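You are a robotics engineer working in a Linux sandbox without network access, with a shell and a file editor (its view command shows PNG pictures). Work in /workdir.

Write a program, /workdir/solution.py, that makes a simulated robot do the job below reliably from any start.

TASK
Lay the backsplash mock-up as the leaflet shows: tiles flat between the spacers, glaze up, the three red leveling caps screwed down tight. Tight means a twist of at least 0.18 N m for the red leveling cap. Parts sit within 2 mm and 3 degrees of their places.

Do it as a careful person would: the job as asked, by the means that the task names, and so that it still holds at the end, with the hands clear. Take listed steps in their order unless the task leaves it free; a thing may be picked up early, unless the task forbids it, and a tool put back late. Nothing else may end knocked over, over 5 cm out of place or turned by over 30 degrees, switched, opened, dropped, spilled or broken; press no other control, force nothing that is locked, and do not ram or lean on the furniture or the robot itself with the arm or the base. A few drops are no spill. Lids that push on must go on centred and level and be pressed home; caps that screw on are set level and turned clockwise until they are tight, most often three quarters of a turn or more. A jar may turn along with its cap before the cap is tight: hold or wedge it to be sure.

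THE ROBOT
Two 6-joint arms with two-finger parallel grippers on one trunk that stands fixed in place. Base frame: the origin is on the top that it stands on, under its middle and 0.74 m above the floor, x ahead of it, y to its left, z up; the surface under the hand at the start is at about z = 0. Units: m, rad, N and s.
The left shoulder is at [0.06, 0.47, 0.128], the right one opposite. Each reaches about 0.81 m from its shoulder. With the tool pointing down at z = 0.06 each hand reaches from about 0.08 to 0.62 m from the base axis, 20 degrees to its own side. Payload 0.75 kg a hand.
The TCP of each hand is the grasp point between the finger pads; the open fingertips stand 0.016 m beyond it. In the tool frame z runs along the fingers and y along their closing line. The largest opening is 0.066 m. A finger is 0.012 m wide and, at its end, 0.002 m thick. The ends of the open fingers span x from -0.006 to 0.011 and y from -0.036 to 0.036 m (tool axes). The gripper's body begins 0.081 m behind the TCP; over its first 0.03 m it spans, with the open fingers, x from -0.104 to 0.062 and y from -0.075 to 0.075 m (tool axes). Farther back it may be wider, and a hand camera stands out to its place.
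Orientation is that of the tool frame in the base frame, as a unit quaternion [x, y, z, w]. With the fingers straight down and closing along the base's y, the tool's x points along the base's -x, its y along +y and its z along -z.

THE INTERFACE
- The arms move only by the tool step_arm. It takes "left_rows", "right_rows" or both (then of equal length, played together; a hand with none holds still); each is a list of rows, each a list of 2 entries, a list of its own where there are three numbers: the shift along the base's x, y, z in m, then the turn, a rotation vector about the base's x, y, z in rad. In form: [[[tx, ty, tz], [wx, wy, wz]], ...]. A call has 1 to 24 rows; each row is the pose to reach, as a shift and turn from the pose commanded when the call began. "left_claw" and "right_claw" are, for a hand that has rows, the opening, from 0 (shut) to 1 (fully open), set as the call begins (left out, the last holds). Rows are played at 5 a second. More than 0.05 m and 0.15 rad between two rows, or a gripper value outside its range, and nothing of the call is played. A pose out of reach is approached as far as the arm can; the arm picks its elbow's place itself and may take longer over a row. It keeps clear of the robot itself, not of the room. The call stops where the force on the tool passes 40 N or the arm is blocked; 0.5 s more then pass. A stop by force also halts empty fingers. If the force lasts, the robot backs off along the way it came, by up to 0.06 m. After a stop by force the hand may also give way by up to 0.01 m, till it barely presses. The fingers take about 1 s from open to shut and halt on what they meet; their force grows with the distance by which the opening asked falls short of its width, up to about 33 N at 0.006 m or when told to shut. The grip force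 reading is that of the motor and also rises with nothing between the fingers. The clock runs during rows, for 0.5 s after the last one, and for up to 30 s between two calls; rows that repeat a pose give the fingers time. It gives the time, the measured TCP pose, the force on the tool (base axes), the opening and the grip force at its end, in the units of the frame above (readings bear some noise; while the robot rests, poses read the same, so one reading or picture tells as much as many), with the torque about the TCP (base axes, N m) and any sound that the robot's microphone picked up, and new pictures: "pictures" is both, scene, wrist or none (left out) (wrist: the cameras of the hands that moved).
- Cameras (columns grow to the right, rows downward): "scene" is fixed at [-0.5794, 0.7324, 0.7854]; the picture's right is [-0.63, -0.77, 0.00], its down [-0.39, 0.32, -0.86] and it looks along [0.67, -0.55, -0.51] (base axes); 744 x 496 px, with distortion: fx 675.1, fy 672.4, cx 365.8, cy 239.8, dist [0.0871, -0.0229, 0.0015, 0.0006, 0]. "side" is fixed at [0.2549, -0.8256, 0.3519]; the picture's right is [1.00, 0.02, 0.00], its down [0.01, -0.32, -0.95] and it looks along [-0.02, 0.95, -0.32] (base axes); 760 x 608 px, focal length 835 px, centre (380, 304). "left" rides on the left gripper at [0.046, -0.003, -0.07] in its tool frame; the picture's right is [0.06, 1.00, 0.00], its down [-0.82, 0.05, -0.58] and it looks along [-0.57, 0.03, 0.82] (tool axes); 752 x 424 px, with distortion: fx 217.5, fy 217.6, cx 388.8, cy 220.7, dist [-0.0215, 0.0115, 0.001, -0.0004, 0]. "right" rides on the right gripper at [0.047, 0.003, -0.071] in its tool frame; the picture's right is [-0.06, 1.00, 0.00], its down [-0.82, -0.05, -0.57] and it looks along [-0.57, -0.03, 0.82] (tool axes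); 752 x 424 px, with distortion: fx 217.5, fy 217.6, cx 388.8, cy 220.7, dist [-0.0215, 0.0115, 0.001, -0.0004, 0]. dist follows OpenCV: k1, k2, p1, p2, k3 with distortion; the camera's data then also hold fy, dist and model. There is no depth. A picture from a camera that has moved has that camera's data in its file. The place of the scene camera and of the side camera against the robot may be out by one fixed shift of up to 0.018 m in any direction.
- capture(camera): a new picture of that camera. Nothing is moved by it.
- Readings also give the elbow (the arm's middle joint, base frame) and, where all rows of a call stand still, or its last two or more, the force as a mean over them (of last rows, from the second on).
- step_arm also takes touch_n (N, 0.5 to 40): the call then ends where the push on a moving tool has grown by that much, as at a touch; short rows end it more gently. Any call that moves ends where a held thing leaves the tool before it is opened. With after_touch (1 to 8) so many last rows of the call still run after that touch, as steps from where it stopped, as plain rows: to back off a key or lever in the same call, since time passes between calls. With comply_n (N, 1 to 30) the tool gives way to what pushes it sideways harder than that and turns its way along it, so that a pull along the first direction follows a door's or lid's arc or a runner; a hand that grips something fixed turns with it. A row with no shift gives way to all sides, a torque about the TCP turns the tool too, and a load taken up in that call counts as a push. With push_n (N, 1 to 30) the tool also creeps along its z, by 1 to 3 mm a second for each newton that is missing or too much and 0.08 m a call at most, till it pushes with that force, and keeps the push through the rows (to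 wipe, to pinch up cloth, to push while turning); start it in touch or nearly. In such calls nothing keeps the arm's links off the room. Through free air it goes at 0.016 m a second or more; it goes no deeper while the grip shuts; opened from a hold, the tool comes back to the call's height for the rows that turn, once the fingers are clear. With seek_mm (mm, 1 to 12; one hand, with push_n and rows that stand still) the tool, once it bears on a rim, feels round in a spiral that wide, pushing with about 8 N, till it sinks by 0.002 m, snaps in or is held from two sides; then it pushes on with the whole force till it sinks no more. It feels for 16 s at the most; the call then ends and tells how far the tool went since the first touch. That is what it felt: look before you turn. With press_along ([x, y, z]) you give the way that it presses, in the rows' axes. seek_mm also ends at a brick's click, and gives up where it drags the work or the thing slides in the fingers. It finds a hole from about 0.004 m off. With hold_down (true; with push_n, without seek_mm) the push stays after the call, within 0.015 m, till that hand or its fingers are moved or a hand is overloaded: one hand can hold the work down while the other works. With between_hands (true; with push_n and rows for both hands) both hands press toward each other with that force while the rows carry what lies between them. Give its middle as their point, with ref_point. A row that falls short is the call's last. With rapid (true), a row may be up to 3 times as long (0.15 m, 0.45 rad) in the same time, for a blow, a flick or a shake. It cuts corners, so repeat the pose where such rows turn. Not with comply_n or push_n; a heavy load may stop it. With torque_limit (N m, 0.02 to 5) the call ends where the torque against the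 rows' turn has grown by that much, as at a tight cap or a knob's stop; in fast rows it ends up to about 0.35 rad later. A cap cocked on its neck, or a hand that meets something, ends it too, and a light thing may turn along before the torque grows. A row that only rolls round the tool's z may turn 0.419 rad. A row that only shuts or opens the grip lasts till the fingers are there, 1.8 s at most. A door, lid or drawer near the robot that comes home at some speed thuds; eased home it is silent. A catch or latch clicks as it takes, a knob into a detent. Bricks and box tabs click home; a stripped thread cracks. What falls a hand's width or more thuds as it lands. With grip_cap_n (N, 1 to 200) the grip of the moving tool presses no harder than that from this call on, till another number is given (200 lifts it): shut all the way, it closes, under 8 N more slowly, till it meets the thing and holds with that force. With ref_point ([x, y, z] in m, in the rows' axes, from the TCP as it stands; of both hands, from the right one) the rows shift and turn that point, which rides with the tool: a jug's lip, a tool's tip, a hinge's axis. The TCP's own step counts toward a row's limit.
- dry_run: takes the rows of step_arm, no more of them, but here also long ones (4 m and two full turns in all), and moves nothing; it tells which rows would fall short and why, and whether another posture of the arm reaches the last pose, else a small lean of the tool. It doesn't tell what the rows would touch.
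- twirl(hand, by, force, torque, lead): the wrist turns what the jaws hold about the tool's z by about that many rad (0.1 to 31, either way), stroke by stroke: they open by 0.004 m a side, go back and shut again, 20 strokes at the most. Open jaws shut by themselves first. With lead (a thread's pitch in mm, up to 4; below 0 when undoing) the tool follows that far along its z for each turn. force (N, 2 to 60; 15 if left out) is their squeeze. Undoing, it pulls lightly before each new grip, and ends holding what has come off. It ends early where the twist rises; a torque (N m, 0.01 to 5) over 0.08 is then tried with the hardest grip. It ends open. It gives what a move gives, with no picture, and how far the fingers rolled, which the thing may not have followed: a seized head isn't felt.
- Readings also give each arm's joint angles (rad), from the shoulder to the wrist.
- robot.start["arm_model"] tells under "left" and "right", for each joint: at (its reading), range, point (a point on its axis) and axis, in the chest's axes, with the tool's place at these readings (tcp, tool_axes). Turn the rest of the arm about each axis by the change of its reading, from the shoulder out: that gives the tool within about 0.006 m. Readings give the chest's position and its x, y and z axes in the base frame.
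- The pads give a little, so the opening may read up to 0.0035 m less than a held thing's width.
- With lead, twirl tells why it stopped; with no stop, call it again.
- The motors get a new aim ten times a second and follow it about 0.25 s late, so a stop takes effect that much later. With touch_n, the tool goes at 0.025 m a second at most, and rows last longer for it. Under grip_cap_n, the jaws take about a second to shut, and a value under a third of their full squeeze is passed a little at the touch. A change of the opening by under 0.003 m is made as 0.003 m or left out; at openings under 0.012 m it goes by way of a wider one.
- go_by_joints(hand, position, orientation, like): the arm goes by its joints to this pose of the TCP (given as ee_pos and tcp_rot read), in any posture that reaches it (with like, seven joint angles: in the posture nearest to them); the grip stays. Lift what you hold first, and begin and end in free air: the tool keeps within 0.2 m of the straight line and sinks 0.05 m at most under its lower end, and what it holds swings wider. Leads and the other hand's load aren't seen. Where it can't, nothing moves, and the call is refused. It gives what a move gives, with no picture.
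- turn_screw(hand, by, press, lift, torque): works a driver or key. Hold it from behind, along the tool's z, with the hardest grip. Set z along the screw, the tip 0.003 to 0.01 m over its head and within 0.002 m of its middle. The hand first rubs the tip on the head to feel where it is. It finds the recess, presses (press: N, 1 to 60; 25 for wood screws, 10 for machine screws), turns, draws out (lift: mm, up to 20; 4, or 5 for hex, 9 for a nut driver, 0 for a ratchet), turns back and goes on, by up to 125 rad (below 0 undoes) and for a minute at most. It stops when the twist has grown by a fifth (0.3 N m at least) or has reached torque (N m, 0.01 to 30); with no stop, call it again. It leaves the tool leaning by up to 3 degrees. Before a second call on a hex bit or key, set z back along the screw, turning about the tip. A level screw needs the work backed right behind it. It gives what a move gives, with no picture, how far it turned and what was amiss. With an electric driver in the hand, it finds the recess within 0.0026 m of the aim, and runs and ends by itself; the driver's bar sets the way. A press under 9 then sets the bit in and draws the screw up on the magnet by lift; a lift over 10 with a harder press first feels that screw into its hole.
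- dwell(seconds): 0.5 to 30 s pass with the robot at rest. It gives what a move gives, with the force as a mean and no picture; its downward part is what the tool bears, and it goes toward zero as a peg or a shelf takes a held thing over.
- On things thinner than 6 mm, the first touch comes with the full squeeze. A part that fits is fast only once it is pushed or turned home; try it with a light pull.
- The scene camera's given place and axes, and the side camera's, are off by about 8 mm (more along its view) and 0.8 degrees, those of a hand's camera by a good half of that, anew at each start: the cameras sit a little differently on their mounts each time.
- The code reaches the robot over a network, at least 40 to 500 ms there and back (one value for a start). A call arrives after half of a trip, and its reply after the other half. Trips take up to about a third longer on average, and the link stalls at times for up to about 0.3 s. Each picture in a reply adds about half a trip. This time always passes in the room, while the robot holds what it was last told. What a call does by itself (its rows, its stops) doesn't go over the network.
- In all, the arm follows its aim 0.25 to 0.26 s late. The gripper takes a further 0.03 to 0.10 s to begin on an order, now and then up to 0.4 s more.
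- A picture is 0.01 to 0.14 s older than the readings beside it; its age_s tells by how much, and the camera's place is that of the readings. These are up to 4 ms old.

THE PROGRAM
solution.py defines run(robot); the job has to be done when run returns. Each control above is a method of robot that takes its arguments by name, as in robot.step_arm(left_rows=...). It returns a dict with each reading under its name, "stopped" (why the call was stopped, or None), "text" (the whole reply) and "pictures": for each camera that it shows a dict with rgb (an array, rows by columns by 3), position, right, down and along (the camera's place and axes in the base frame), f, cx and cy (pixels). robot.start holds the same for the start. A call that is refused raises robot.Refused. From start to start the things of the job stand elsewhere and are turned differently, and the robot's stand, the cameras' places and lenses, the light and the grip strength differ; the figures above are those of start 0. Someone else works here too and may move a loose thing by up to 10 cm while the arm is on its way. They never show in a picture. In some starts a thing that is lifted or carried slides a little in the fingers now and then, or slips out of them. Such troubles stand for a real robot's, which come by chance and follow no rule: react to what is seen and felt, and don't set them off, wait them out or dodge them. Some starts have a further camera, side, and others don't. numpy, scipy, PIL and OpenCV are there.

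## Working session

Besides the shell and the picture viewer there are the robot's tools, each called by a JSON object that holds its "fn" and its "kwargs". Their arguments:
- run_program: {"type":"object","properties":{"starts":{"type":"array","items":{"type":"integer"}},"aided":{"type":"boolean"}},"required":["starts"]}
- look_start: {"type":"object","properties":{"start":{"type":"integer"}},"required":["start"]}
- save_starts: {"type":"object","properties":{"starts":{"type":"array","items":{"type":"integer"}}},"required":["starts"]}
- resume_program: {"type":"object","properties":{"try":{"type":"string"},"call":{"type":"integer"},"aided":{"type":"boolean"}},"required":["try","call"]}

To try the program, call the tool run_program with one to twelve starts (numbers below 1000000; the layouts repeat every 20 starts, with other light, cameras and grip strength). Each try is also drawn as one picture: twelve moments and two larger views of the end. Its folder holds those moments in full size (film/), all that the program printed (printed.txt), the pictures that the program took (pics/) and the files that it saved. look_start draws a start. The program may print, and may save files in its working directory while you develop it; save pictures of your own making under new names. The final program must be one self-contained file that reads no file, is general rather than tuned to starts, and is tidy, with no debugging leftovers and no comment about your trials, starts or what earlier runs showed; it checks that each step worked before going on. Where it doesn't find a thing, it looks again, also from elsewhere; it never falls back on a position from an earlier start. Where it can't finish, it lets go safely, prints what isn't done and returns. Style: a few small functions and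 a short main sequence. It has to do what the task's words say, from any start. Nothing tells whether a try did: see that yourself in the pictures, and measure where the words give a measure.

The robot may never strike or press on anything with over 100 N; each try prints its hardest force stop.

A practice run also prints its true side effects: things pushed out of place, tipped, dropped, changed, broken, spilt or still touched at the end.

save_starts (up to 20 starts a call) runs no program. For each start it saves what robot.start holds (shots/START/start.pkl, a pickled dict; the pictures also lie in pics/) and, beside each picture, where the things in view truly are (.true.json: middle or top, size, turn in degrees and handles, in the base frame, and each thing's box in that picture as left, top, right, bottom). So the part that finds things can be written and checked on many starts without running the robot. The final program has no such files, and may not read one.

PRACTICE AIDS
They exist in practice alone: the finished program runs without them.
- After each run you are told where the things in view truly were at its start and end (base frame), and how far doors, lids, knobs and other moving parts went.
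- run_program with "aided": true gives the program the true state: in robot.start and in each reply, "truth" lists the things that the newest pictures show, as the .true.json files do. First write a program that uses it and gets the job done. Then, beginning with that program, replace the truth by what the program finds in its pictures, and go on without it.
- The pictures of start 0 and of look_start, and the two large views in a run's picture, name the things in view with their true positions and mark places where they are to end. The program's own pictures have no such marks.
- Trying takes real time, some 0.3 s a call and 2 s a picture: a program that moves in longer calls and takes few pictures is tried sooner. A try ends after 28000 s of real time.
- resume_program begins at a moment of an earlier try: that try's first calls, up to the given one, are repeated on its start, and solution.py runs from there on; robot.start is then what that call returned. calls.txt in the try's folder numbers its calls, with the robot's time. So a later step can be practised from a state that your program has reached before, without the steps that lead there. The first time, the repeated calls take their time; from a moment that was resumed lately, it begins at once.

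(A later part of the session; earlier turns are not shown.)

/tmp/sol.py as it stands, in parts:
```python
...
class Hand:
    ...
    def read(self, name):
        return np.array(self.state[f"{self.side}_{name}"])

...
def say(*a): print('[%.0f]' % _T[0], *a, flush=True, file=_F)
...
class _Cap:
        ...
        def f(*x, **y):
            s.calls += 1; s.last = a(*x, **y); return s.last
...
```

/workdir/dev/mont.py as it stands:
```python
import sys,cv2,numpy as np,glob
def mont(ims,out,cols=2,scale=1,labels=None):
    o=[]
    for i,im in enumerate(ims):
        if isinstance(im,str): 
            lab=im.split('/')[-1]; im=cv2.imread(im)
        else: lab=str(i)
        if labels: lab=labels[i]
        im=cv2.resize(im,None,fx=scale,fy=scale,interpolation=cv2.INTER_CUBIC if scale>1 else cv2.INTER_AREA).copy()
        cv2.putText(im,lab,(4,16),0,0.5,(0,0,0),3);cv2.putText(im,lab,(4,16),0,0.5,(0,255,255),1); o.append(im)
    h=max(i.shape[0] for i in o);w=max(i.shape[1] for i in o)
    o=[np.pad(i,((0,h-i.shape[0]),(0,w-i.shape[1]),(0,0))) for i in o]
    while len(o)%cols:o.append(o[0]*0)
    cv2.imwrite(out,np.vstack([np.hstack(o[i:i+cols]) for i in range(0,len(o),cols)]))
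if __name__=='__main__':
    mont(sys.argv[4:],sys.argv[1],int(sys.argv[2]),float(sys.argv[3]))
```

{"fn": "run_program", "kwargs": {"starts": [22,32,39,21,44,45,46,47,48,49,50,51], "aided": true}}

```text
start 22: the program ran to its end; ended at 1075 s after 678 calls; force stops 0; side effects: none; picture: runs/024_start22/film.png
truly, at the start (base frame, m): tile backer board middle [0.317, -0.005, 0.032], turned 176.0 degrees; white field tile middle [0.277, 0.362, 0.021], turned -91.0 degrees; white field tile middle [0.275, 0.23, 0.021], turned -91.0 degrees; white field tile middle [0.357, 0.229, 0.021], turned -91.0 degrees; white field tile middle [0.441, 0.361, 0.021], turned -91.0 degrees; green accent tile middle [0.359, 0.361, 0.021], turned -91.0 degrees; green half tile middle [0.376, -0.229, 0.021], turned -86.0 degrees; green half tile middle [0.382, -0.315, 0.021], turned -86.0 degrees; red leveling cap middle [0.289, -0.206, 0.026], turned -86.0 degrees; red leveling cap middle [0.294, -0.278, 0.026], turned -86.0 degrees; red leveling cap middle [0.28, -0.364, 0.026], turned 78.0 degrees; small tile carrier middle [0.339, -0.275, 0.008], turned -86.0 degrees; black accent tile middle [0.439, 0.229, 0.021], turned -91.0 degrees; wide tile carrier middle [0.358, 0.295, 0.008], turned -91.0 degrees; tile leaflet middle [0.609, 0.056, 0.133], turned -88.0 degrees; orange crew t-shirt middle [0.557, -0.418, 0.044], its own corners (two of the hem, then the upper outer ends) [[0.463, -0.425, 0.003], [0.567, -0.399, 0.002], [0.476, -0.546, 0.012], [0.488, -0.358, 0.001]], the middle of its top edge [0.667, -0.449, 0.005], 12% lying open
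truly, at the end (base frame, m): tile backer board middle [0.316, -0.008, 0.032], turned 176.0 degrees; white field tile middle [0.37, 0.035, 0.035], turned -4.0 degrees; white field tile middle [0.362, -0.067, 0.035], turned -4.0 degrees; white field tile middle [0.26, -0.059, 0.035], turned -4.0 degrees; white field tile middle [0.268, 0.042, 0.035], turned 176.0 degrees; green accent tile middle [0.315, -0.013, 0.035], turned -4.0 degrees; green half tile middle [0.392, -0.019, 0.035], turned 86.0 degrees; green half tile middle [0.239, -0.007, 0.035], turned -94.0 degrees; red leveling cap middle [0.368, 0.009, 0.056], turned 41.0 degrees; red leveling cap middle [0.266, 0.017, 0.056], turned 60.0 degrees; red leveling cap middle [0.313, -0.038, 0.056], turned -106.0 degrees; wide tile carrier middle [0.358, 0.295, 0.008], turned -90.0 degrees; small tile carrier middle [0.339, -0.275, 0.008], turned -86.0 degrees; black accent tile middle [0.439, 0.229, 0.021], turned -90.0 degrees; orange crew t-shirt middle [0.557, -0.418, 0.044], its own corners (two of the hem, then the upper outer ends) [[0.463, -0.425, 0.003], [0.567, -0.399, 0.002], [0.476, -0.546, 0.012], [0.488, -0.358, 0.001]], the middle of its top edge [0.667, -0.449, 0.005], 12% lying open; tile leaflet middle [0.609, 0.056, 0.133], turned -88.0 degrees

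start 32: the program ran to its end; ended at 1208 s after 731 calls; force stops 0; side effects: none; picture: runs/024_start32/film.png
truly, at the start (base frame, m): tile backer board middle [0.331, -0.009, 0.032], turned 173.0 degrees; white field tile middle [0.267, 0.36, 0.021], turned -88.0 degrees; white field tile middle [0.271, 0.228, 0.021], turned -88.0 degrees; white field tile middle [0.353, 0.231, 0.021], turned -88.0 degrees; white field tile middle [0.431, 0.365, 0.021], turned -88.0 degrees; green accent tile middle [0.349, 0.363, 0.021], turned -88.0 degrees; green half tile middle [0.368, -0.237, 0.021], turned -88.0 degrees; green half tile middle [0.371, -0.323, 0.021], turned -88.0 degrees; red leveling cap middle [0.283, -0.21, 0.026], turned -88.0 degrees; red leveling cap middle [0.285, -0.282, 0.026], turned -88.0 degrees; red leveling cap middle [0.287, -0.354, 0.026], turned -88.0 degrees; black accent tile middle [0.435, 0.233, 0.021], turned -88.0 degrees; wide tile carrier middle [0.351, 0.297, 0.008], turned -88.0 degrees; small tile carrier middle [0.33, -0.281, 0.008], turned -88.0 degrees; tile leaflet middle [0.606, 0.02, 0.133], turned -91.0 degrees; orange crew t-shirt middle [0.557, -0.417, 0.044], its own corners (two of the hem, then the upper outer ends) [[0.463, -0.425, 0.003], [0.567, -0.399, 0.002], [0.476, -0.546, 0.012], [0.488, -0.358, 0.001]], the middle of its top edge [0.667, -0.449, 0.005], 12% lying open
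truly, at the end (base frame, m): tile backer board middle [0.325, -0.01, 0.032], turned 177.0 degrees; white field tile middle [0.379, 0.033, 0.035], turned -3.0 degrees; white field tile middle [0.373, -0.069, 0.035], turned -3.0 degrees; white field tile middle [0.271, -0.063, 0.035], turned -3.0 degrees; white field tile middle [0.278, 0.038, 0.035], turned 177.0 degrees; green accent tile middle [0.325, -0.015, 0.035], turned -3.0 degrees; green half tile middle [0.401, -0.02, 0.035], turned -93.0 degrees; green half tile middle [0.249, -0.011, 0.035], turned -94.0 degrees; red leveling cap middle [0.378, 0.007, 0.056], turned 90.0 degrees; red leveling cap middle [0.276, 0.013, 0.056], turned 90.0 degrees; red leveling cap middle [0.324, -0.041, 0.056], turned 83.0 degrees; wide tile carrier middle [0.353, 0.297, 0.008], turned -88.0 degrees; small tile carrier middle [0.33, -0.281, 0.008], turned -88.0 degrees; black accent tile middle [0.437, 0.234, 0.021], turned -88.0 degrees; orange crew t-shirt middle [0.557, -0.417, 0.044], its own corners (two of the hem, then the upper outer ends) [[0.463, -0.425, 0.003], [0.567, -0.399, 0.002], [0.476, -0.546, 0.012], [0.488, -0.358, 0.001]], the middle of its top edge [0.667, -0.449, 0.005], 12% lying open; tile leaflet middle [0.606, 0.02, 0.133], turned -91.0 degrees

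start 39: the program ran to its end; ended at 1219 s after 677 calls; force stops 0; side effects: none; picture: runs/024_start39/film.png
truly, at the start (base frame, m): tile backer board middle [0.32, -0.043, 0.032], turned -85.0 degrees; white field tile middle [0.263, 0.319, 0.021], turned -90.0 degrees; white field tile middle [0.263, 0.187, 0.021], turned -90.0 degrees; white field tile middle [0.345, 0.187, 0.021], turned -90.0 degrees; white field tile middle [0.427, 0.319, 0.021], turned -90.0 degrees; green accent tile middle [0.345, 0.319, 0.021], turned -90.0 degrees; green half tile middle [0.385, -0.289, 0.021], turned -89.0 degrees; green half tile middle [0.386, -0.375, 0.021], turned -89.0 degrees; red leveling cap middle [0.316, -0.248, 0.026], turned -123.0 degrees; red leveling cap middle [0.301, -0.334, 0.026], turned -89.0 degrees; red leveling cap middle [0.308, -0.425, 0.026], turned 7.0 degrees; black accent tile middle [0.427, 0.187, 0.021], turned -90.0 degrees; wide tile carrier middle [0.345, 0.253, 0.008], turned -90.0 degrees; tile leaflet middle [0.607, -0.005, 0.133], turned -94.0 degrees; small tile carrier middle [0.346, -0.333, 0.008], turned -89.0 degrees; orange crew t-shirt middle [0.557, -0.468, 0.044], its own corners (two of the hem, then the upper outer ends) [[0.463, -0.475, 0.003], [0.567, -0.449, 0.002], [0.476, -0.596, 0.012], [0.488, -0.408, 0.001]], the middle of its top edge [0.667, -0.499, 0.005], 12% lying open
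truly, at the end (base frame, m): tile backer board middle [0.317, -0.046, 0.032], turned -85.0 degrees; white field tile middle [0.267, 0.001, 0.035], turned -85.0 degrees; white field tile middle [0.369, 0.009, 0.035], turned -85.0 degrees; white field tile middle [0.377, -0.092, 0.035], turned -85.0 degrees; white field tile middle [0.276, -0.101, 0.035], turned 95.0 degrees; green accent tile middle [0.322, -0.046, 0.035], turned -85.0 degrees; green half tile middle [0.316, 0.03, 0.035], turned -175.0 degrees; green half tile middle [0.329, -0.122, 0.035], turned -175.0 degrees; red leveling cap middle [0.292, 0.003, 0.056], turned 55.0 degrees; red leveling cap middle [0.347, -0.044, 0.056], turned 63.0 degrees; red leveling cap middle [0.301, -0.099, 0.056], turned -156.0 degrees; wide tile carrier middle [0.344, 0.252, 0.008], turned -89.0 degrees; small tile carrier middle [0.346, -0.333, 0.008], turned -89.0 degrees; black accent tile middle [0.427, 0.187, 0.021], turned -89.0 degrees; orange crew t-shirt middle [0.557, -0.468, 0.044], its own corners (two of the hem, then the upper outer ends) [[0.463, -0.475, 0.003], [0.567, -0.449, 0.002], [0.476, -0.596, 0.012], [0.488, -0.408, 0.001]], the middle of its top edge [0.667, -0.499, 0.005], 12% lying open

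start 21: the program ran to its end; ended at 1402 s after 778 calls; force stops 0; side effects: none; picture: runs/024_start21/film.png
truly, at the start (base frame, m): tile backer board middle [0.329, 0.011, 0.032], turned -93.0 degrees; white field tile middle [0.268, 0.366, 0.021], turned -90.0 degrees; white field tile middle [0.268, 0.234, 0.021], turned -90.0 degrees; white field tile middle [0.35, 0.234, 0.021], turned -90.0 degrees; white field tile middle [0.432, 0.366, 0.021], turned -90.0 degrees; green accent tile middle [0.35, 0.366, 0.021], turned -90.0 degrees; green half tile middle [0.374, -0.253, 0.021], turned -97.0 degrees; green half tile middle [0.364, -0.339, 0.021], turned -97.0 degrees; red leveling cap middle [0.293, -0.215, 0.026], turned -97.0 degrees; red leveling cap middle [0.284, -0.286, 0.026], turned -97.0 degrees; red leveling cap middle [0.276, -0.357, 0.026], turned -97.0 degrees; black accent tile middle [0.432, 0.234, 0.021], turned -90.0 degrees; small tile carrier middle [0.329, -0.291, 0.008], turned -97.0 degrees; wide tile carrier middle [0.35, 0.3, 0.008], turned -90.0 degrees; tile leaflet middle [0.583, 0.024, 0.133], turned -90.0 degrees; orange crew t-shirt middle [0.557, -0.418, 0.044], its own corners (two of the hem, then the upper outer ends) [[0.463, -0.425, 0.003], [0.567, -0.399, 0.002], [0.476, -0.546, 0.012], [0.488, -0.358, 0.001]], the middle of its top edge [0.667, -0.449, 0.005], 12% lying open
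truly, at the end (base frame, m): tile backer board middle [0.328, 0.013, 0.032], turned -92.0 degrees; white field tile middle [0.284, 0.066, 0.035], turned -92.0 degrees; white field tile middle [0.387, 0.061, 0.035], turned -92.0 degrees; white field tile middle [0.382, -0.04, 0.035], turned -92.0 degrees; white field tile middle [0.28, -0.036, 0.035], turned -92.0 degrees; green accent tile middle [0.333, 0.012, 0.035], turned -92.0 degrees; green half tile middle [0.337, 0.089, 0.035], turned 178.0 degrees; green half tile middle [0.33, -0.064, 0.035], turned 177.0 degrees; red leveling cap middle [0.31, 0.065, 0.056], turned 87.0 degrees; red leveling cap middle [0.358, 0.012, 0.056], turned 118.0 degrees; red leveling cap middle [0.305, -0.037, 0.056], turned 78.0 degrees; wide tile carrier middle [0.353, 0.3, 0.008], turned -91.0 degrees; small tile carrier middle [0.329, -0.291, 0.008], turned -97.0 degrees; black accent tile middle [0.434, 0.233, 0.021], turned -91.0 degrees; orange crew t-shirt middle [0.557, -0.418, 0.044], its own corners (two of the hem, then the upper outer ends) [[0.463, -0.425, 0.003], [0.567, -0.399, 0.002], [0.476, -0.546, 0.012], [0.488, -0.358, 0.001]], the middle of its top edge [0.667, -0.449, 0.005], 12% lying open; tile leaflet middle [0.583, 0.024, 0.133], turned -90.0 degrees

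start 44: the program ran to its end; ended at 1161 s after 726 calls; force stops 0; side effects: none; picture: runs/024_start44/film.png
truly, at the start (base frame, m): tile backer board middle [0.31, 0.003, 0.032], turned -89.0 degrees; white field tile middle [0.274, 0.369, 0.021], turned -88.0 degrees; white field tile middle [0.277, 0.237, 0.021], turned -88.0 degrees; white field tile middle [0.359, 0.239, 0.021], turned -88.0 degrees; white field tile middle [0.437, 0.373, 0.021], turned -88.0 degrees; green accent tile middle [0.355, 0.371, 0.021], turned -88.0 degrees; green half tile middle [0.4, -0.236, 0.021], turned -113.0 degrees; green half tile middle [0.38, -0.323, 0.021], turned -90.0 degrees; red leveling cap middle [0.277, -0.212, 0.026], turned -153.0 degrees; red leveling cap middle [0.302, -0.292, 0.026], turned -47.0 degrees; red leveling cap middle [0.295, -0.352, 0.026], turned -90.0 degrees; small tile carrier middle [0.34, -0.28, 0.008], turned -90.0 degrees; black accent tile middle [0.441, 0.241, 0.021], turned -88.0 degrees; wide tile carrier middle [0.357, 0.305, 0.008], turned -88.0 degrees; tile leaflet middle [0.601, 0.049, 0.133], turned -91.0 degrees; orange crew t-shirt middle [0.557, -0.418, 0.044], its own corners (two of the hem, then the upper outer ends) [[0.463, -0.425, 0.003], [0.567, -0.399, 0.002], [0.476, -0.546, 0.012], [0.488, -0.358, 0.001]], the middle of its top edge [0.667, -0.449, 0.005], 12% lying open
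truly, at the end (base frame, m): tile backer board middle [0.308, 0.002, 0.032], turned -90.0 degrees; white field tile middle [0.262, -0.049, 0.035], turned -91.0 degrees; white field tile middle [0.364, -0.049, 0.035], turned -90.0 degrees; white field tile middle [0.364, 0.053, 0.035], turned -90.0 degrees; white field tile middle [0.262, 0.053, 0.035], turned 90.0 degrees; green accent tile middle [0.313, 0.002, 0.035], turned -90.0 degrees; green half tile middle [0.314, 0.078, 0.035], turned 90.0 degrees; green half tile middle [0.313, -0.074, 0.035], turned 180.0 degrees; red leveling cap middle [0.288, 0.053, 0.056], turned -12.0 degrees; red leveling cap middle [0.339, 0.002, 0.056], turned 125.0 degrees; red leveling cap middle [0.288, -0.049, 0.056], turned 86.0 degrees; wide tile carrier middle [0.359, 0.305, 0.008], turned -89.0 degrees; small tile carrier middle [0.34, -0.28, 0.008], turned -90.0 degrees; black accent tile middle [0.442, 0.241, 0.021], turned -89.0 degrees; orange crew t-shirt middle [0.557, -0.418, 0.044], its own corners (two of the hem, then the upper outer ends) [[0.463, -0.425, 0.003], [0.567, -0.399, 0.002], [0.476, -0.546, 0.012], [0.488, -0.358, 0.001]], the middle of its top edge [0.667, -0.449, 0.005], 12% lying open; tile leaflet middle [0.601, 0.049, 0.133], turned -91.0 degrees

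start 45: the program ran to its end; ended at 1041 s after 597 calls; force stops 0; side effects: none; picture: runs/024_start45/film.png
truly, at the start (base frame, m): tile backer board middle [0.295, -0.005, 0.032], turned 169.0 degrees; white field tile middle [0.276, 0.366, 0.021], turned -90.0 degrees; white field tile middle [0.276, 0.234, 0.021], turned -90.0 degrees; white field tile middle [0.358, 0.234, 0.021], turned -90.0 degrees; white field tile middle [0.44, 0.367, 0.021], turned -90.0 degrees; green accent tile middle [0.358, 0.366, 0.021], turned -90.0 degrees; green half tile middle [0.352, -0.262, 0.021], turned -80.0 degrees; green half tile middle [0.376, -0.335, 0.021], turned -151.0 degrees; red leveling cap middle [0.263, -0.249, 0.026], turned -80.0 degrees; red leveling cap middle [0.286, -0.302, 0.026], turned 159.0 degrees; red leveling cap middle [0.289, -0.39, 0.026], turned -80.0 degrees; black accent tile middle [0.44, 0.235, 0.021], turned -90.0 degrees; small tile carrier middle [0.32, -0.312, 0.008], turned -80.0 degrees; wide tile carrier middle [0.358, 0.3, 0.008], turned -90.0 degrees; tile leaflet middle [0.601, 0.023, 0.133], turned -88.0 degrees; orange crew t-shirt middle [0.557, -0.418, 0.044], its own corners (two of the hem, then the upper outer ends) [[0.463, -0.425, 0.003], [0.567, -0.399, 0.002], [0.476, -0.546, 0.012], [0.488, -0.358, 0.001]], the middle of its top edge [0.667, -0.449, 0.005], 12% lying open
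truly, at the end (base frame, m): tile backer board middle [0.291, -0.008, 0.032], turned 169.0 degrees; white field tile middle [0.35, 0.027, 0.035], turned -11.0 degrees; white field tile middle [0.331, -0.072, 0.035], turned -11.0 degrees; white field tile middle [0.231, -0.053, 0.035], turned -11.0 degrees; white field tile middle [0.25, 0.047, 0.035], turned 169.0 degrees; green accent tile middle [0.29, -0.013, 0.035], turned -11.0 degrees; green half tile middle [0.365, -0.027, 0.035], turned -100.0 degrees; green half tile middle [0.215, 0.001, 0.035], turned 168.0 degrees; red leveling cap middle [0.345, 0.003, 0.056], turned 66.0 degrees; red leveling cap middle [0.245, 0.022, 0.056], turned -20.0 degrees; red leveling cap middle [0.285, -0.038, 0.056], turned 96.0 degrees; wide tile carrier middle [0.353, 0.3, 0.008], turned -89.0 degrees; small tile carrier middle [0.32, -0.312, 0.008], turned -80.0 degrees; black accent tile middle [0.436, 0.236, 0.021], turned -89.0 degrees; orange crew t-shirt middle [0.557, -0.418, 0.044], its own corners (two of the hem, then the upper outer ends) [[0.463, -0.425, 0.003], [0.567, -0.399, 0.002], [0.476, -0.546, 0.012], [0.488, -0.358, 0.001]], the middle of its top edge [0.667, -0.449, 0.005], 12% lying open; tile leaflet middle [0.601, 0.023, 0.133], turned -88.0 degrees

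start 46: the program ran to its end; ended at 1251 s after 802 calls; force stops 0; side effects: none; picture: runs/024_start46/film.png
truly, at the start (base frame, m): tile backer board middle [0.324, -0.01, 0.032], turned -91.0 degrees; white field tile middle [0.268, 0.366, 0.021], turned -90.0 degrees; white field tile middle [0.268, 0.234, 0.021], turned -90.0 degrees; white field tile middle [0.35, 0.234, 0.021], turned -90.0 degrees; white field tile middle [0.432, 0.366, 0.021], turned -90.0 degrees; green accent tile middle [0.35, 0.366, 0.021], turned -90.0 degrees; green half tile middle [0.368, -0.25, 0.021], turned -85.0 degrees; green half tile middle [0.376, -0.336, 0.021], turned -85.0 degrees; red leveling cap middle [0.288, -0.218, 0.026], turned -75.0 degrees; red leveling cap middle [0.287, -0.301, 0.026], turned -85.0 degrees; red leveling cap middle [0.283, -0.391, 0.026], turned -138.0 degrees; black accent tile middle [0.432, 0.234, 0.021], turned -90.0 degrees; tile leaflet middle [0.593, 0.007, 0.133], turned -88.0 degrees; wide tile carrier middle [0.35, 0.3, 0.008], turned -90.0 degrees; small tile carrier middle [0.332, -0.297, 0.008], turned -85.0 degrees; orange crew t-shirt middle [0.557, -0.418, 0.044], its own corners (two of the hem, then the upper outer ends) [[0.463, -0.425, 0.003], [0.567, -0.399, 0.002], [0.476, -0.546, 0.012], [0.488, -0.358, 0.001]], the middle of its top edge [0.667, -0.449, 0.005], 12% lying open
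truly, at the end (base frame, m): tile backer board middle [0.324, -0.011, 0.032], turned -92.0 degrees; white field tile middle [0.279, 0.041, 0.035], turned -92.0 degrees; white field tile middle [0.378, -0.064, 0.035], turned -91.0 degrees; white field tile middle [0.382, 0.038, 0.035], turned -92.0 degrees; white field tile middle [0.276, -0.061, 0.035], turned -92.0 degrees; green accent tile middle [0.328, -0.011, 0.035], turned -92.0 degrees; green half tile middle [0.331, 0.065, 0.035], turned 178.0 degrees; green half tile middle [0.327, -0.088, 0.035], turned 178.0 degrees; red leveling cap middle [0.305, 0.04, 0.056], turned 91.0 degrees; red leveling cap middle [0.354, -0.012, 0.056], turned 82.0 degrees; red leveling cap middle [0.302, -0.062, 0.056], turned 34.0 degrees; wide tile carrier middle [0.35, 0.3, 0.008], turned -90.0 degrees; small tile carrier middle [0.332, -0.297, 0.008], turned -85.0 degrees; black accent tile middle [0.432, 0.234, 0.021], turned -90.0 degrees; orange crew t-shirt middle [0.557, -0.418, 0.044], its own corners (two of the hem, then the upper outer ends) [[0.463, -0.425, 0.003], [0.567, -0.399, 0.002], [0.476, -0.546, 0.012], [0.488, -0.358, 0.001]], the middle of its top edge [0.667, -0.449, 0.005], 12% lying open; tile leaflet middle [0.593, 0.007, 0.133], turned -88.0 degrees

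start 47: the program ran to its end; ended at 1085 s after 672 calls; force stops 0; side effects: none; picture: runs/024_start47/film.png
truly, at the start (base frame, m): tile backer board middle [0.298, -0.008, 0.032], turned 173.0 degrees; white field tile middle [0.271, 0.366, 0.021], turned -93.0 degrees; white field tile middle [0.264, 0.234, 0.021], turned -93.0 degrees; white field tile middle [0.346, 0.23, 0.021], turned -93.0 degrees; white field tile middle [0.435, 0.357, 0.021], turned -93.0 degrees; green accent tile middle [0.353, 0.362, 0.021], turned -93.0 degrees; green half tile middle [0.384, -0.225, 0.021], turned -81.0 degrees; green half tile middle [0.397, -0.31, 0.021], turned -81.0 degrees; red leveling cap middle [0.296, -0.21, 0.026], turned -81.0 degrees; red leveling cap middle [0.317, -0.265, 0.026], turned 4.0 degrees; red leveling cap middle [0.318, -0.352, 0.026], turned -81.0 degrees; small tile carrier middle [0.351, -0.274, 0.008], turned -81.0 degrees; black accent tile middle [0.428, 0.226, 0.021], turned -93.0 degrees; wide tile carrier middle [0.349, 0.296, 0.008], turned -93.0 degrees; tile leaflet middle [0.596, -0.025, 0.133], turned -88.0 degrees; orange crew t-shirt middle [0.557, -0.418, 0.044], its own corners (two of the hem, then the upper outer ends) [[0.463, -0.425, 0.003], [0.567, -0.399, 0.002], [0.476, -0.546, 0.012], [0.488, -0.358, 0.001]], the middle of its top edge [0.667, -0.449, 0.005], 12% lying open
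truly, at the end (base frame, m): tile backer board middle [0.296, -0.015, 0.032], turned 172.0 degrees; white field tile middle [0.252, 0.037, 0.035], turned -8.0 degrees; white field tile middle [0.239, -0.063, 0.035], turned -8.0 degrees; white field tile middle [0.34, -0.077, 0.035], turned -8.0 degrees; white field tile middle [0.353, 0.024, 0.035], turned -8.0 degrees; green accent tile middle [0.296, -0.019, 0.035], turned -8.0 degrees; green half tile middle [0.371, -0.03, 0.035], turned -97.0 degrees; green half tile middle [0.22, -0.01, 0.035], turned -98.0 degrees; red leveling cap middle [0.35, -0.001, 0.056], turned 43.0 degrees; red leveling cap middle [0.249, 0.012, 0.056], turned -175.0 degrees; red leveling cap middle [0.292, -0.045, 0.056], turned 93.0 degrees; wide tile carrier middle [0.35, 0.296, 0.008], turned -93.0 degrees; small tile carrier middle [0.351, -0.274, 0.008], turned -81.0 degrees; black accent tile middle [0.428, 0.226, 0.021], turned -93.0 degrees; orange crew t-shirt middle [0.557, -0.418, 0.044], its own corners (two of the hem, then the upper outer ends) [[0.463, -0.425, 0.003], [0.567, -0.399, 0.002], [0.476, -0.546, 0.012], [0.488, -0.358, 0.001]], the middle of its top edge [0.667, -0.449, 0.005], 12% lying open; tile leaflet middle [0.596, -0.025, 0.133], turned -88.0 degrees

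start 48: the program ran to its end; ended at 1112 s after 670 calls; force stops 0; side effects: none; picture: runs/024_start48/film.png
truly, at the start (base frame, m): tile backer board middle [0.311, 0.004, 0.032], turned -168.0 degrees; white field tile middle [0.27, 0.364, 0.021], turned -87.0 degrees; white field tile middle [0.277, 0.232, 0.021], turned -87.0 degrees; white field tile middle [0.359, 0.237, 0.021], turned -87.0 degrees; white field tile middle [0.433, 0.374, 0.021], turned -87.0 degrees; green accent tile middle [0.351, 0.369, 0.021], turned -87.0 degrees; green half tile middle [0.379, -0.231, 0.021], turned -105.0 degrees; green half tile middle [0.376, -0.321, 0.021], turned -81.0 degrees; red leveling cap middle [0.274, -0.22, 0.026], turned -81.0 degrees; red leveling cap middle [0.285, -0.292, 0.026], turned -81.0 degrees; red leveling cap middle [0.297, -0.363, 0.026], turned -81.0 degrees; black accent tile middle [0.441, 0.242, 0.021], turned -87.0 degrees; wide tile carrier middle [0.355, 0.303, 0.008], turned -87.0 degrees; small tile carrier middle [0.33, -0.285, 0.008], turned -81.0 degrees; tile leaflet middle [0.605, -0.016, 0.133], turned -88.0 degrees
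truly, at the end (base frame, m): tile backer board middle [0.308, 0.004, 0.032], turned -167.0 degrees; white field tile middle [0.348, 0.06, 0.035], turned 13.0 degrees; white field tile middle [0.371, -0.039, 0.035], turned 13.0 degrees; white field tile middle [0.271, -0.062, 0.035], turned 13.0 degrees; white field tile middle [0.248, 0.037, 0.035], turned -167.0 degrees; green accent tile middle [0.309, -0.002, 0.035], turned 13.0 degrees; green half tile middle [0.384, 0.016, 0.035], turned 14.0 degrees; green half tile middle [0.235, -0.019, 0.035], turned -78.0 degrees; red leveling cap middle [0.354, 0.035, 0.056], turned 128.0 degrees; red leveling cap middle [0.254, 0.012, 0.056], turned 101.0 degrees; red leveling cap middle [0.315, -0.026, 0.056], turned 93.0 degrees; wide tile carrier middle [0.355, 0.303, 0.008], turned -87.0 degrees; small tile carrier middle [0.33, -0.284, 0.008], turned -81.0 degrees; black accent tile middle [0.441, 0.242, 0.021], turned -87.0 degrees; orange crew t-shirt middle [0.557, -0.418, 0.044], its own corners (two of the hem, then the upper outer ends) [[0.463, -0.425, 0.003], [0.567, -0.399, 0.002], [0.476, -0.546, 0.012], [0.488, -0.358, 0.001]], the middle of its top edge [0.667, -0.449, 0.005], 12% lying open; tile leaflet middle [0.605, -0.016, 0.133], turned -88.0 degrees

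start 49: the program ran to its end; ended at 1093 s after 677 calls; force stops 0; side effects: none; picture: runs/024_start49/film.png
truly, at the start (base frame, m): tile backer board middle [0.325, 0.018, 0.032], turned -90.0 degrees; white field tile middle [0.282, 0.373, 0.021], turned -92.0 degrees; white field tile middle [0.276, 0.241, 0.021], turned -92.0 degrees; white field tile middle [0.358, 0.238, 0.021], turned -92.0 degrees; white field tile middle [0.446, 0.366, 0.021], turned -92.0 degrees; green accent tile middle [0.364, 0.37, 0.021], turned -92.0 degrees; green half tile middle [0.396, -0.228, 0.021], turned 136.0 degrees; green half tile middle [0.385, -0.33, 0.021], turned -88.0 degrees; red leveling cap middle [0.31, -0.208, 0.026], turned -86.0 degrees; red leveling cap middle [0.3, -0.271, 0.026], turned -113.0 degrees; red leveling cap middle [0.301, -0.362, 0.026], turned -88.0 degrees; black accent tile middle [0.44, 0.235, 0.021], turned -92.0 degrees; wide tile carrier middle [0.361, 0.304, 0.008], turned -92.0 degrees; small tile carrier middle [0.344, -0.288, 0.008], turned -88.0 degrees; tile leaflet middle [0.623, 0.041, 0.133], turned -90.0 degrees; orange crew t-shirt middle [0.557, -0.417, 0.044], its own corners (two of the hem, then the upper outer ends) [[0.463, -0.425, 0.003], [0.567, -0.399, 0.002], [0.476, -0.546, 0.012], [0.488, -0.358, 0.001]], the middle of its top edge [0.667, -0.449, 0.005], 12% lying open
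truly, at the end (base frame, m): tile backer board middle [0.324, 0.019, 0.032], turned -90.0 degrees; white field tile middle [0.279, 0.07, 0.035], turned -90.0 degrees; white field tile middle [0.381, 0.069, 0.035], turned -90.0 degrees; white field tile middle [0.38, -0.032, 0.035], turned -90.0 degrees; white field tile middle [0.278, -0.032, 0.035], turned -91.0 degrees; green accent tile middle [0.33, 0.019, 0.035], turned -90.0 degrees; green half tile middle [0.33, 0.095, 0.035], turned 0.0 degrees; green half tile middle [0.329, -0.057, 0.035], turned 180.0 degrees; red leveling cap middle [0.304, 0.07, 0.056], turned 115.0 degrees; red leveling cap middle [0.355, 0.019, 0.056], turned 94.0 degrees; red leveling cap middle [0.304, -0.032, 0.056], turned 86.0 degrees; wide tile carrier middle [0.361, 0.304, 0.008], turned -92.0 degrees; small tile carrier middle [0.344, -0.288, 0.008], turned -88.0 degrees; black accent tile middle [0.44, 0.235, 0.021], turned -92.0 degrees; orange crew t-shirt middle [0.557, -0.417, 0.044], its own corners (two of the hem, then the upper outer ends) [[0.463, -0.425, 0.003], [0.567, -0.399, 0.002], [0.476, -0.546, 0.012], [0.488, -0.358, 0.001]], the middle of its top edge [0.667, -0.449, 0.005], 12% lying open; tile leaflet middle [0.623, 0.041, 0.133], turned -90.0 degrees

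start 50: the program ran to its end; ended at 1242 s after 655 calls; force stops 0; side effects: none; picture: runs/024_start50/film.png
truly, at the start (base frame, m): tile backer board middle [0.334, 0.006, 0.032], turned 2.0 degrees; white field tile middle [0.268, 0.366, 0.021], turned -90.0 degrees; white field tile middle [0.268, 0.234, 0.021], turned -90.0 degrees; white field tile middle [0.35, 0.234, 0.021], turned -90.0 degrees; white field tile middle [0.432, 0.366, 0.021], turned -90.0 degrees; green accent tile middle [0.35, 0.366, 0.021], turned -90.0 degrees; green half tile middle [0.392, -0.232, 0.021], turned 15.0 degrees; green half tile middle [0.391, -0.307, 0.021], turned -81.0 degrees; red leveling cap middle [0.29, -0.206, 0.026], turned -81.0 degrees; red leveling cap middle [0.301, -0.277, 0.026], turned -81.0 degrees; red leveling cap middle [0.311, -0.348, 0.026], turned -81.0 degrees; black accent tile middle [0.432, 0.234, 0.021], turned -90.0 degrees; small tile carrier middle [0.345, -0.271, 0.008], turned -81.0 degrees; wide tile carrier middle [0.35, 0.3, 0.008], turned -90.0 degrees; tile leaflet middle [0.619, -0.003, 0.133], turned -89.0 degrees; orange crew t-shirt middle [0.557, -0.418, 0.044], its own corners (two of the hem, then the upper outer ends) [[0.463, -0.425, 0.003], [0.567, -0.399, 0.002], [0.476, -0.546, 0.012], [0.488, -0.358, 0.001]], the middle of its top edge [0.667, -0.449, 0.005], 12% lying open
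truly, at the end (base frame, m): tile backer board middle [0.332, 0.007, 0.032], turned 3.0 degrees; white field tile middle [0.284, -0.042, 0.035], turned 2.0 degrees; white field tile middle [0.279, 0.06, 0.035], turned 3.0 degrees; white field tile middle [0.381, 0.065, 0.035], turned 2.0 degrees; white field tile middle [0.386, -0.037, 0.035], turned 3.0 degrees; green accent tile middle [0.332, 0.012, 0.035], turned 2.0 degrees; green half tile middle [0.408, 0.015, 0.035], turned -178.0 degrees; green half tile middle [0.256, 0.009, 0.035], turned -87.0 degrees; red leveling cap middle [0.331, 0.037, 0.056], turned 100.0 degrees; red leveling cap middle [0.384, -0.012, 0.056], turned 88.0 degrees; red leveling cap middle [0.282, -0.016, 0.056], turned 98.0 degrees; wide tile carrier middle [0.352, 0.3, 0.008], turned -90.0 degrees; small tile carrier middle [0.346, -0.27, 0.008], turned -82.0 degrees; black accent tile middle [0.434, 0.234, 0.021], turned -90.0 degrees; orange crew t-shirt middle [0.557, -0.418, 0.044], its own corners (two of the hem, then the upper outer ends) [[0.463, -0.425, 0.003], [0.567, -0.399, 0.002], [0.476, -0.546, 0.012], [0.488, -0.358, 0.001]], the middle of its top edge [0.667, -0.449, 0.005], 12% lying open

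start 51: the program ran to its end; ended at 1040 s after 641 calls; force stops 0; side effects: none; picture: runs/024_start51/film.png
truly, at the start (base frame, m): tile backer board middle [0.292, 0.017, 0.032], turned -92.0 degrees; white field tile middle [0.268, 0.366, 0.021], turned -90.0 degrees; white field tile middle [0.268, 0.234, 0.021], turned -90.0 degrees; white field tile middle [0.35, 0.234, 0.021], turned -90.0 degrees; white field tile middle [0.432, 0.366, 0.021], turned -90.0 degrees; green accent tile middle [0.35, 0.366, 0.021], turned -90.0 degrees; green half tile middle [0.382, -0.266, 0.021], turned 82.0 degrees; green half tile middle [0.377, -0.334, 0.021], turned -91.0 degrees; red leveling cap middle [0.295, -0.218, 0.026], turned -91.0 degrees; red leveling cap middle [0.293, -0.29, 0.026], turned -91.0 degrees; red leveling cap middle [0.292, -0.362, 0.026], turned -91.0 degrees; small tile carrier middle [0.338, -0.291, 0.008], turned -91.0 degrees; black accent tile middle [0.432, 0.234, 0.021], turned -90.0 degrees; tile leaflet middle [0.594, -0.004, 0.133], turned -94.0 degrees; wide tile carrier middle [0.35, 0.3, 0.008], turned -90.0 degrees; orange crew t-shirt middle [0.557, -0.417, 0.044], its own corners (two of the hem, then the upper outer ends) [[0.463, -0.425, 0.003], [0.567, -0.399, 0.002], [0.476, -0.546, 0.012], [0.488, -0.358, 0.001]], the middle of its top edge [0.667, -0.449, 0.005], 12% lying open
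truly, at the end (base frame, m): tile backer board middle [0.291, 0.016, 0.032], turned -92.0 degrees; white field tile middle [0.242, -0.033, 0.035], turned -92.0 degrees; white field tile middle [0.344, -0.037, 0.035], turned -92.0 degrees; white field tile middle [0.349, 0.065, 0.035], turned -92.0 degrees; white field tile middle [0.246, 0.069, 0.035], turned 88.0 degrees; green accent tile middle [0.296, 0.016, 0.035], turned -92.0 degrees; green half tile middle [0.299, 0.092, 0.035], turned 178.0 degrees; green half tile middle [0.293, -0.06, 0.035], turned 177.0 degrees; red leveling cap middle [0.272, 0.068, 0.056], turned 77.0 degrees; red leveling cap middle [0.321, 0.015, 0.056], turned 87.0 degrees; red leveling cap middle [0.268, -0.034, 0.056], turned 91.0 degrees; wide tile carrier middle [0.346, 0.3, 0.008], turned -89.0 degrees; small tile carrier middle [0.33, -0.29, 0.008], turned -90.0 degrees; black accent tile middle [0.429, 0.235, 0.021], turned -89.0 degrees; orange crew t-shirt middle [0.557, -0.417, 0.044], its own corners (two of the hem, then the upper outer ends) [[0.463, -0.425, 0.003], [0.567, -0.399, 0.002], [0.476, -0.546, 0.012], [0.488, -0.358, 0.001]], the middle of its top edge [0.667, -0.449, 0.005], 12% lying open
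```

```bash
cd /workdir; python dev/sum.py 024 | grep -v ' true \[.*tight'; cat runs/024*/printed.txt | head
```

```text
024_start21 Wrr.. W.. A. Hr.. H.. W... W.. Cr.... Cr.... C.... twist 0.47 0.33 0.36 0.33 push z -5.0..1.7 [1402] real 1976 cpu 83
     Wr [82] TROUBLE the white tile is not where it was seen
024_start22 Wr.. Wr.. A. H.. H.. W.. W.. Cr.... C.... C.... twist 0.43 0.38 0.34 push z -2.3..4.6 [1075] real 1658 cpu 78
     C [813] TROUBLE the leveling cap is not where it was seen
024_start32 Wr.. Wr.. A.. H.. H... W.. W.. Cr.... C.... C.... twist 0.33 0.35 0.44 push z -2.6..1.3 [1208] real 1774 cpu 87
     W [595] STOP left stopped in row 7 (left hand): the held thing left the tool; the commanded pose is now the measured one
     W [595] TROUBLE the left arm was stopped: stopped in row 7 (left hand): the held thing left the tool; the commanded pose is now the 
     Cr.. [948] STOP left stopped in row 16 (left hand): the held thing left the tool; the commanded pose is now the measured one
024_start39 Wr.. W.. Ar. Hr.. H.. Wr. W.. C.... C.... C.... twist 0.34 0.41 0.36 push z -3.7..2.0 [1219] real 1796 cpu 73
     Hr [459] hold [-0.5 -0.6  3.0 -0.1  1.5  0.6] 46.9 FAR
024_start44 Wr.. W.. A. Hr.. H.. Wr. W.. Cr.... C.... C.... twist 0.33 0.33 0.38 0.33 0.33 0.34 0.33 0.35 push z -2.4..1.3 [1161] real 1769 cpu 76
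     Hr [350] hold [-2.6 -0.3 -6.6 -0.4  5.3  0.5] 47.1 FAR
     H [432] STOP right stopped in row 6 (right hand): the held thing left the tool; the commanded pose is now the measured one
     H [436] TROUBLE the green half tile is not in the fingers
     H [491] STOP right stopped in row 5 (right hand): the held thing left the tool; the commanded pose is now the measured one
     H [495] TROUBLE the green half tile is not in the fingers
024_start45 Wr. W.. A. H... H.. W.. W. Cr.... C.... C.... twist 0.37 0.50 0.41 push z -3.9..4.4 [1041] real 1504 cpu 71
024_start46 Wr. W.. A. Hr.. H.. Wrrrr. W. Cr.... C.... C.... twist 0.46 0.34 0.33 0.35 push z -4.2..2.4 [1251] real 1887 cpu 93
     Wr [553] TROUBLE the white tile is not where it was seen
     Wrr [619] TROUBLE the white tile is not where it was seen
     Wrrr [673] TROUBLE the white tile does not get down to its place
024_start47 Wrr.. W.. A. H.. H.. W. W. C.... C.... C.... twist 0.33 0.33 0.36 0.38 push z -3.4..1.7 [1085] real 1619 cpu 73
     Wr [85] STOP right stopped in row 4 (right hand): the held thing left the tool; the commanded pose is now the measured one
     Wr [88] TROUBLE the white tile is not in the fingers
     W [565] STOP left stopped in row 6 (left hand): the held thing left the tool; the commanded pose is now the measured one
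     W [571] TROUBLE the white tile is not in the fingers
024_start48 Wr.. Wrr. A. Hr.. H.. W.. W.. Cr.... C.... C.... twist 0.36 0.38 0.42 push z -2.9..1.9 [1112] real 1643 cpu 80
     W [162] STOP left stopped in row 5 (left hand): the held thing left the tool; the commanded pose is now the measured one
     Wr [167] TROUBLE the white tile is not in the fingers
     Wr [198] TROUBLE the white tile is not where it was seen
024_start49 Wr.. W.. A. Hr.. H.. W. W.. Cr.... Cr.... C.... twist 0.34 0.38 0.37 push z -2.4..2.0 [1093] real 1650 cpu 74
     W [173] STOP left stopped in row 3 (left hand): the held thing left the tool; the commanded pose is now the measured one
     W [174] TROUBLE the white tile is not in the fingers
024_start50 W.. W.. A. Hr.. H.. Wr.. Wr. Cr.... C.... C.... twist 0.42 0.42 0.39 push z -1.6..2.8 [1242] real 1810 cpu 75
024_start51 Wr.. W.. A. Hr.. H.. W. W.. Cr.... C.... C.... twist 0.35 0.36 0.38 push z -2.6..2.0 [1040] real 1640 cpu 72
```

```bash
cd /workdir; awk '{t=substr($1,2)+0} t>=505 && t<=700' runs/024_start46/say.txt | cut -c1-170 | grep -v "push" | head -90
```

```text
[511] miss [-1.2  0.6 -0.5]
[515]  #64 c346 white tile [433.6 366.3  38.6   0.5  -0.3 -89.4] d [-0.1 -0.1 -0.1 -0.0 -0.1 -0.5] h173 0.90
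[515]  #64 c346 white tile [433.6 366.3  38.6   0.5  -0.3 -89.4] d [-0.1 -0.2 -0.1  0.0 -0.1 -0.5] h172 0.90
[515] hold [-0.7 -0.1 -0.6 -0.3 -0.2 -0.5] 47.300000000000004 
[517] relay [  0.0 -68.0  15.0   0.0   0.0   0.0]
[526]  #65 c350 white tile [267.2  -4.0  98.8   0.4  -0.3 -90.1] d [-0.0  0.0  0.2 -0.1  0.3 -0.0] h155 0.81
[526]  #65 c350 white tile [267.2  -4.0  98.8   0.4  -0.3 -90.1] d [-0.0  0.0  0.2 -0.1  0.3 -0.0] h157 0.82
[526] hold [-0.7 -0.2 -0.4 -0.4 -0.5 -0.6] 47.300000000000004 
[526]  #65 c350 board [331.7  -3.4  32.4  -0.4  -0.2 -90.9] d [-0.6 -0.1  2.4  0.2 -0.4 -0.3] h236 0.83
[529]  #66 c353 white tile [263.8  -1.6  55.0   0.3   0.5 -90.6] d [-0.0  0.0  0.1 -0.4  0.2  0.0] h163 0.85
[529]  #66 c353 white tile [263.8  -1.6  55.0   0.4   0.6 -90.6] d [-0.0  0.0  0.1 -0.4  0.2  0.0] h164 0.86
[529] hold [-0.7 -0.2 -0.2 -0.8 -0.7 -0.5] 47.300000000000004 
[529]  #66 c353 board [331.5  -1.5  30.2  -0.2  -0.3 -90.6] d [-1.4 -0.0  0.2  0.3 -0.1  0.3] h262 0.80
[529]  #66 c353 board [331.5  -1.5  30.3  -0.1  -0.4 -90.6] d [-1.5 -0.0  0.3  0.4 -0.1  0.3] h263 0.80
[531] lower 1.3047830217713772 [  0.0 -66.8  15.4  -0.4  -0.1   0.0]
[546]  #67 c362 board [324.4 -12.8  31.2  -0.5   0.4 -97.2] d [ 7.2 -7.4  1.2 -0.3 -0.6  0.3] h480 0.90
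[546] pick right white tile 0.0
[549]  #68 c364 white tile [259.6  -3.4  45.2   0.7  -0.5  82.4] d [ 0.2 -1.9  0.2 -0.4 -0.7 -0.4] h169 0.88
[553]  #69 c368 white tile [259.3  -4.6  46.0   0.8  -0.5  82.5] d [-1.3  0.2  0.8  0.0 -0.1  0.1] h132 0.69
[553] TROUBLE the white tile is not where it was seen
[564]  #70 c376 board [325.8  -9.7  28.7   0.5  -0.2 -95.7] d [ 1.5  2.0 -1.3  0.1  0.5  0.3] h637 0.77
[564]  #70 c376 board [316.1  -8.6  28.6   0.4  -0.3  84.3] d [-1.4 -1.7 -1.4 -0.3 -0.4  0.3] h346 0.41
[571]  #71 c379 board [329.8  -1.9  28.8   0.5   0.5 -91.9] d [-2.2  1.7 -1.2 -0.5  0.5  1.1] h625 0.80
[571]  #71 c379 board [320.0  -1.4  28.6   0.3   0.2  88.1] d [ 2.2 -1.4 -1.4  0.2 -0.3  1.1] h343 0.37
[574]  #72 c381 white tile [262.2  -0.9  45.3  -0.2   0.0  88.6] d [ 1.2  0.5 -0.7 -0.0  0.2  3.6] h192 1.00
[574]  #72 c381 white tile [475.7 163.7  47.2  -0.9  -2.8  91.0] d [-2.3  2.3  1.2 -2.8  0.9  1.0] h122 0.64
[574] pick left white tile 0.0
[580]  #73 c384 white tile [264.3  -0.0  44.2  -1.0   0.2 -91.3] d [-1.0  2.0 -1.1 -0.1 -0.8  0.1] h188 0.98
[582]  #74 c386 white tile [263.6  -0.0  45.9   0.1  -0.5 -90.8] d [ 0.0 -0.6  1.8  0.7  1.2  0.5] h160 0.83
[587] miss [ 0.2  1.2 -1.0]
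[591]  #75 c394 white tile [265.1  -1.6  57.3  -0.4  -0.2 -90.4] d [ 0.2  0.3 -0.8 -0.4 -0.5  0.3] h152 0.79
[591]  #75 c394 white tile [265.1  -1.6  57.3  -0.5  -0.2 -90.4] d [ 0.2  0.3 -0.9 -0.4 -0.5  0.3] h156 0.81
[591] hold [-1.1 -0.3 -2.0 -0.5  0.1  0.4] 47.300000000000004 
[592] relay [  0.0 -68.0  15.0   0.0   0.0   0.0]
[595]  #76 c396 white tile [266.3  -3.0  98.9  -0.3   0.2 -90.5] d [ 0.0  0.0  0.2 -0.4  0.3  0.1] h176 0.91
[595]  #76 c396 white tile [266.3  -3.0  98.9  -0.3   0.2 -90.5] d [-0.0  0.0  0.2 -0.4  0.3  0.1] h176 0.91
[595] hold [-1.0 -0.4 -1.7 -0.9 -0.2  0.5] 47.300000000000004 
[595]  #76 c396 board [331.8  -3.3  30.9  -0.4  -0.1 -90.9] d [-0.2  0.5  0.9  0.1 -0.4  1.0] h247 0.83
[598]  #77 c399 white tile [262.4  -0.6  56.5   0.0  -0.1 -91.0] d [ 0.0 -0.0 -0.3  0.2 -0.3 -0.2] h159 0.82
[598]  #77 c399 white tile [262.4  -0.6  56.5  -0.0  -0.1 -91.0] d [ 0.0 -0.0 -0.3  0.2 -0.3 -0.1] h161 0.83
[598] hold [-1.1 -0.3 -2.1 -0.7  0.1  0.3] 47.300000000000004 
[598]  #77 c399 board [331.6  -1.3  29.8  -0.0  -0.3 -90.6] d [-1.4 -0.1 -0.2  0.3 -0.0  0.3] h274 0.81
[600] lower 1.3880849440079828 [  0.9 -67.7  19.4   0.3  -0.1  -0.4]
[614]  #78 c408 board [325.9 -13.8  31.6  -0.6   0.2 -97.3] d [ 2.1  1.0  1.6 -0.1 -0.6 -1.7] h508 0.90
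[614] pick right white tile 0.0
[616]  #79 c409 white tile [258.6  -4.8  48.0  -2.0  -0.2  82.0] d [-0.6  0.1  3.0 -0.5  1.9 -0.6] h150 0.78
[619]  #80 c412 white tile [258.1  -6.2  45.8  -0.4  -1.1  82.0] d [-1.4  0.4 -2.3 -0.7 -1.6 -0.0] h129 0.67
[619] TROUBLE the white tile is not where it was seen
[630]  #81 c420 board [325.9  -9.7  28.5   0.6  -0.1 -95.7] d [ 1.5  2.0 -1.5  0.1  0.6  0.3] h641 0.79
[630]  #81 c420 board [316.2  -8.5  28.4   0.4  -0.3  84.3] d [-1.4 -1.8 -1.6 -0.3 -0.5  0.3] h342 0.36
[637]  #82 c423 board [330.0  -2.0  29.1   0.4   0.4 -91.9] d [-2.1  1.9 -0.9 -0.4  0.4  1.1] h630 0.81
[637]  #82 c423 board [320.2  -1.4  29.0   0.2   0.1  88.2] d [ 2.2 -1.6 -1.0  0.2 -0.2  1.2] h339 0.36
[641]  #83 c425 white tile [267.1 368.0  26.1   0.4  -0.2  90.0] d [ 1.0  2.9  2.1 -0.2 -0.4 -0.0] h192 1.00
[641]  #83 c425 white tile [264.4 100.6  10.4   4.2   0.4 178.3] d [ -3.2   2.9 -13.6  -4.1  -1.1   8.3] h135 0.70
[641] pick left white tile 0.0
[647]  #84 c428 white tile [268.4 366.4  24.9  -1.1  -0.8 -88.8] d [ 1.6  1.3 -1.3  0.7 -1.5  1.2] h192 1.00
[650]  #85 c431 white tile [268.7 367.1  24.6  -1.0  -0.9 -88.5] d [-0.6  0.3 -0.3  0.1  0.1  0.3] h192 1.00
[654] miss [0.6 1.0 1.0]
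[658]  #86 c438 white tile [269.7 365.2  37.3   0.5  -0.9 -89.2] d [ 1.4  0.0 -0.9 -0.3  1.9 -0.2] h189 0.98
[658]  #86 c438 white tile [269.7 365.2  37.3   0.5  -0.9 -89.2] d [ 1.4  0.0 -0.9 -0.3  1.9 -0.2] h188 0.98
[658] hold [ 0.7 -0.1  0.9 -0.3 -1.7 -0.1] 47.300000000000004 
[660] relay [  0.0 -68.0  15.0   0.0   0.0   0.0]
[666]  #87 c441 white tile [264.5   0.7  98.0  -1.9  -1.0 -92.0] d [-0.0  0.1 -0.1 -0.1 -0.0 -0.1] h158 0.82
[666]  #87 c441 white tile [264.5   0.7  98.0  -1.9  -1.0 -92.0] d [-0.0  0.1 -0.1 -0.1 -0.0 -0.1] h157 0.81
[666] hold [ 0.6 -0.2  0.7 -0.5 -1.7 -0.2] 47.300000000000004 
[666]  #87 c441 board [332.1  -3.6  31.0  -0.3  -0.2 -90.8] d [ 0.1  0.7  1.0  0.2 -0.3  1.0] h242 0.83
[670]  #88 c444 white tile [264.0  -0.8  55.5  -0.0   0.4 -90.6] d [-0.6  0.0  0.2 -0.5 -0.1  0.0] h163 0.85
[670]  #88 c444 white tile [264.0  -0.8  55.5  -0.0   0.5 -90.6] d [-0.6  0.0  0.2 -0.5 -0.1  0.0] h162 0.85
[670] hold [-0.0 -0.3  0.9 -1.0 -1.6 -0.1] 47.300000000000004 
[670]  #88 c444 board [331.8  -2.5  30.0   0.0  -0.3 -90.5] d [-0.7 -0.1 -0.0  0.3  0.0  0.3] h259 0.79
[670]  #88 c444 board [331.8  -2.5  29.9   0.0  -0.3 -90.5] d [-0.6 -0.1 -0.1  0.3  0.0  0.3] h263 0.80
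[673] lower 4.471156817901751 [  2.2 -66.7  24.8   0.6  -0.8  -0.1]
[673] TROUBLE the white tile does not get down to its place
[695]  #89 c459 board [324.7 -12.8  30.7  -0.4   0.2 -96.3] d [ 0.7  0.8  0.7 -0.1 -0.4 -0.3] h613 0.78
[695]  #89 c459 board [314.9 -11.5  30.6  -0.5  -0.1  83.7] d [-0.5 -0.4  0.6 -0.1  0.5 -0.3] h331 0.35
```

```bash
cd /workdir; grep -B2 "not where it was seen" runs/024_start{21,22,48}/say.txt | cut -c1-190; python - <<'E'
import cv2,sys,subprocess,re
sys.path.insert(0,'dev')
from mont import mont
fs=[]
for r in (46,21,22,48):
    L=open('runs/024_start%d/say.txt'%r).read().split('\n')
    for i,l in enumerate(L):
        if 'not where it was seen' in l:
            n=int(re.search(r'#(\d+)',L[i-1]).group(1)); fs.append('runs/024_start%d/dbg/%03d.jpg'%(r,n))
print(fs)
mont([cv2.imread(f)[60:600,250:950] for f in fs],'/tmp/m.png',3,0.95,labels=[f[14:] for f in fs])
E
```

```text
runs/024_start21/say.txt-[78]  #10 c41 white tile [263.3  18.0  44.9   0.1   0.1  92.2] d [ 0.5 -0.1 -0.1  0.1 -0.1 -0.1] h161 0.84
runs/024_start21/say.txt-[82]  #11 c44 white tile [263.2  17.6  44.8  -0.5   1.5  92.4] d [-0.3  0.1 -0.1  1.4  0.6  0.2] h133 0.69
runs/024_start21/say.txt:[82] TROUBLE the white tile is not where it was seen
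--
runs/024_start22/say.txt-[810] pick right leveling cap 0.0
runs/024_start22/say.txt-[813]  #101 c528 leveling cap [ 292.6 -275.6   39.9    0.2   -0.2   30.0] d [ 0.0  0.0  0.0 -0.0 -0.0 -0.0] h0 0.00
runs/024_start22/say.txt:[813] TROUBLE the leveling cap is not where it was seen
--
runs/024_start48/say.txt-[192] pick left white tile 0.0
runs/024_start48/say.txt-[198]  #27 c122 white tile [363.1 208.2  27.9  -1.4   6.2 -90.1] d [ 10.0   3.9 -12.2  -2.6  -0.6  -0.4] h105 0.55
runs/024_start48/say.txt:[198] TROUBLE the white tile is not where it was seen
['runs/024_start46/dbg/069.jpg', 'runs/024_start46/dbg/080.jpg', 'runs/024_start21/dbg/011.jpg', 'runs/024_start22/dbg/101.jpg', 'runs/024_start48/dbg/027.jpg']
```

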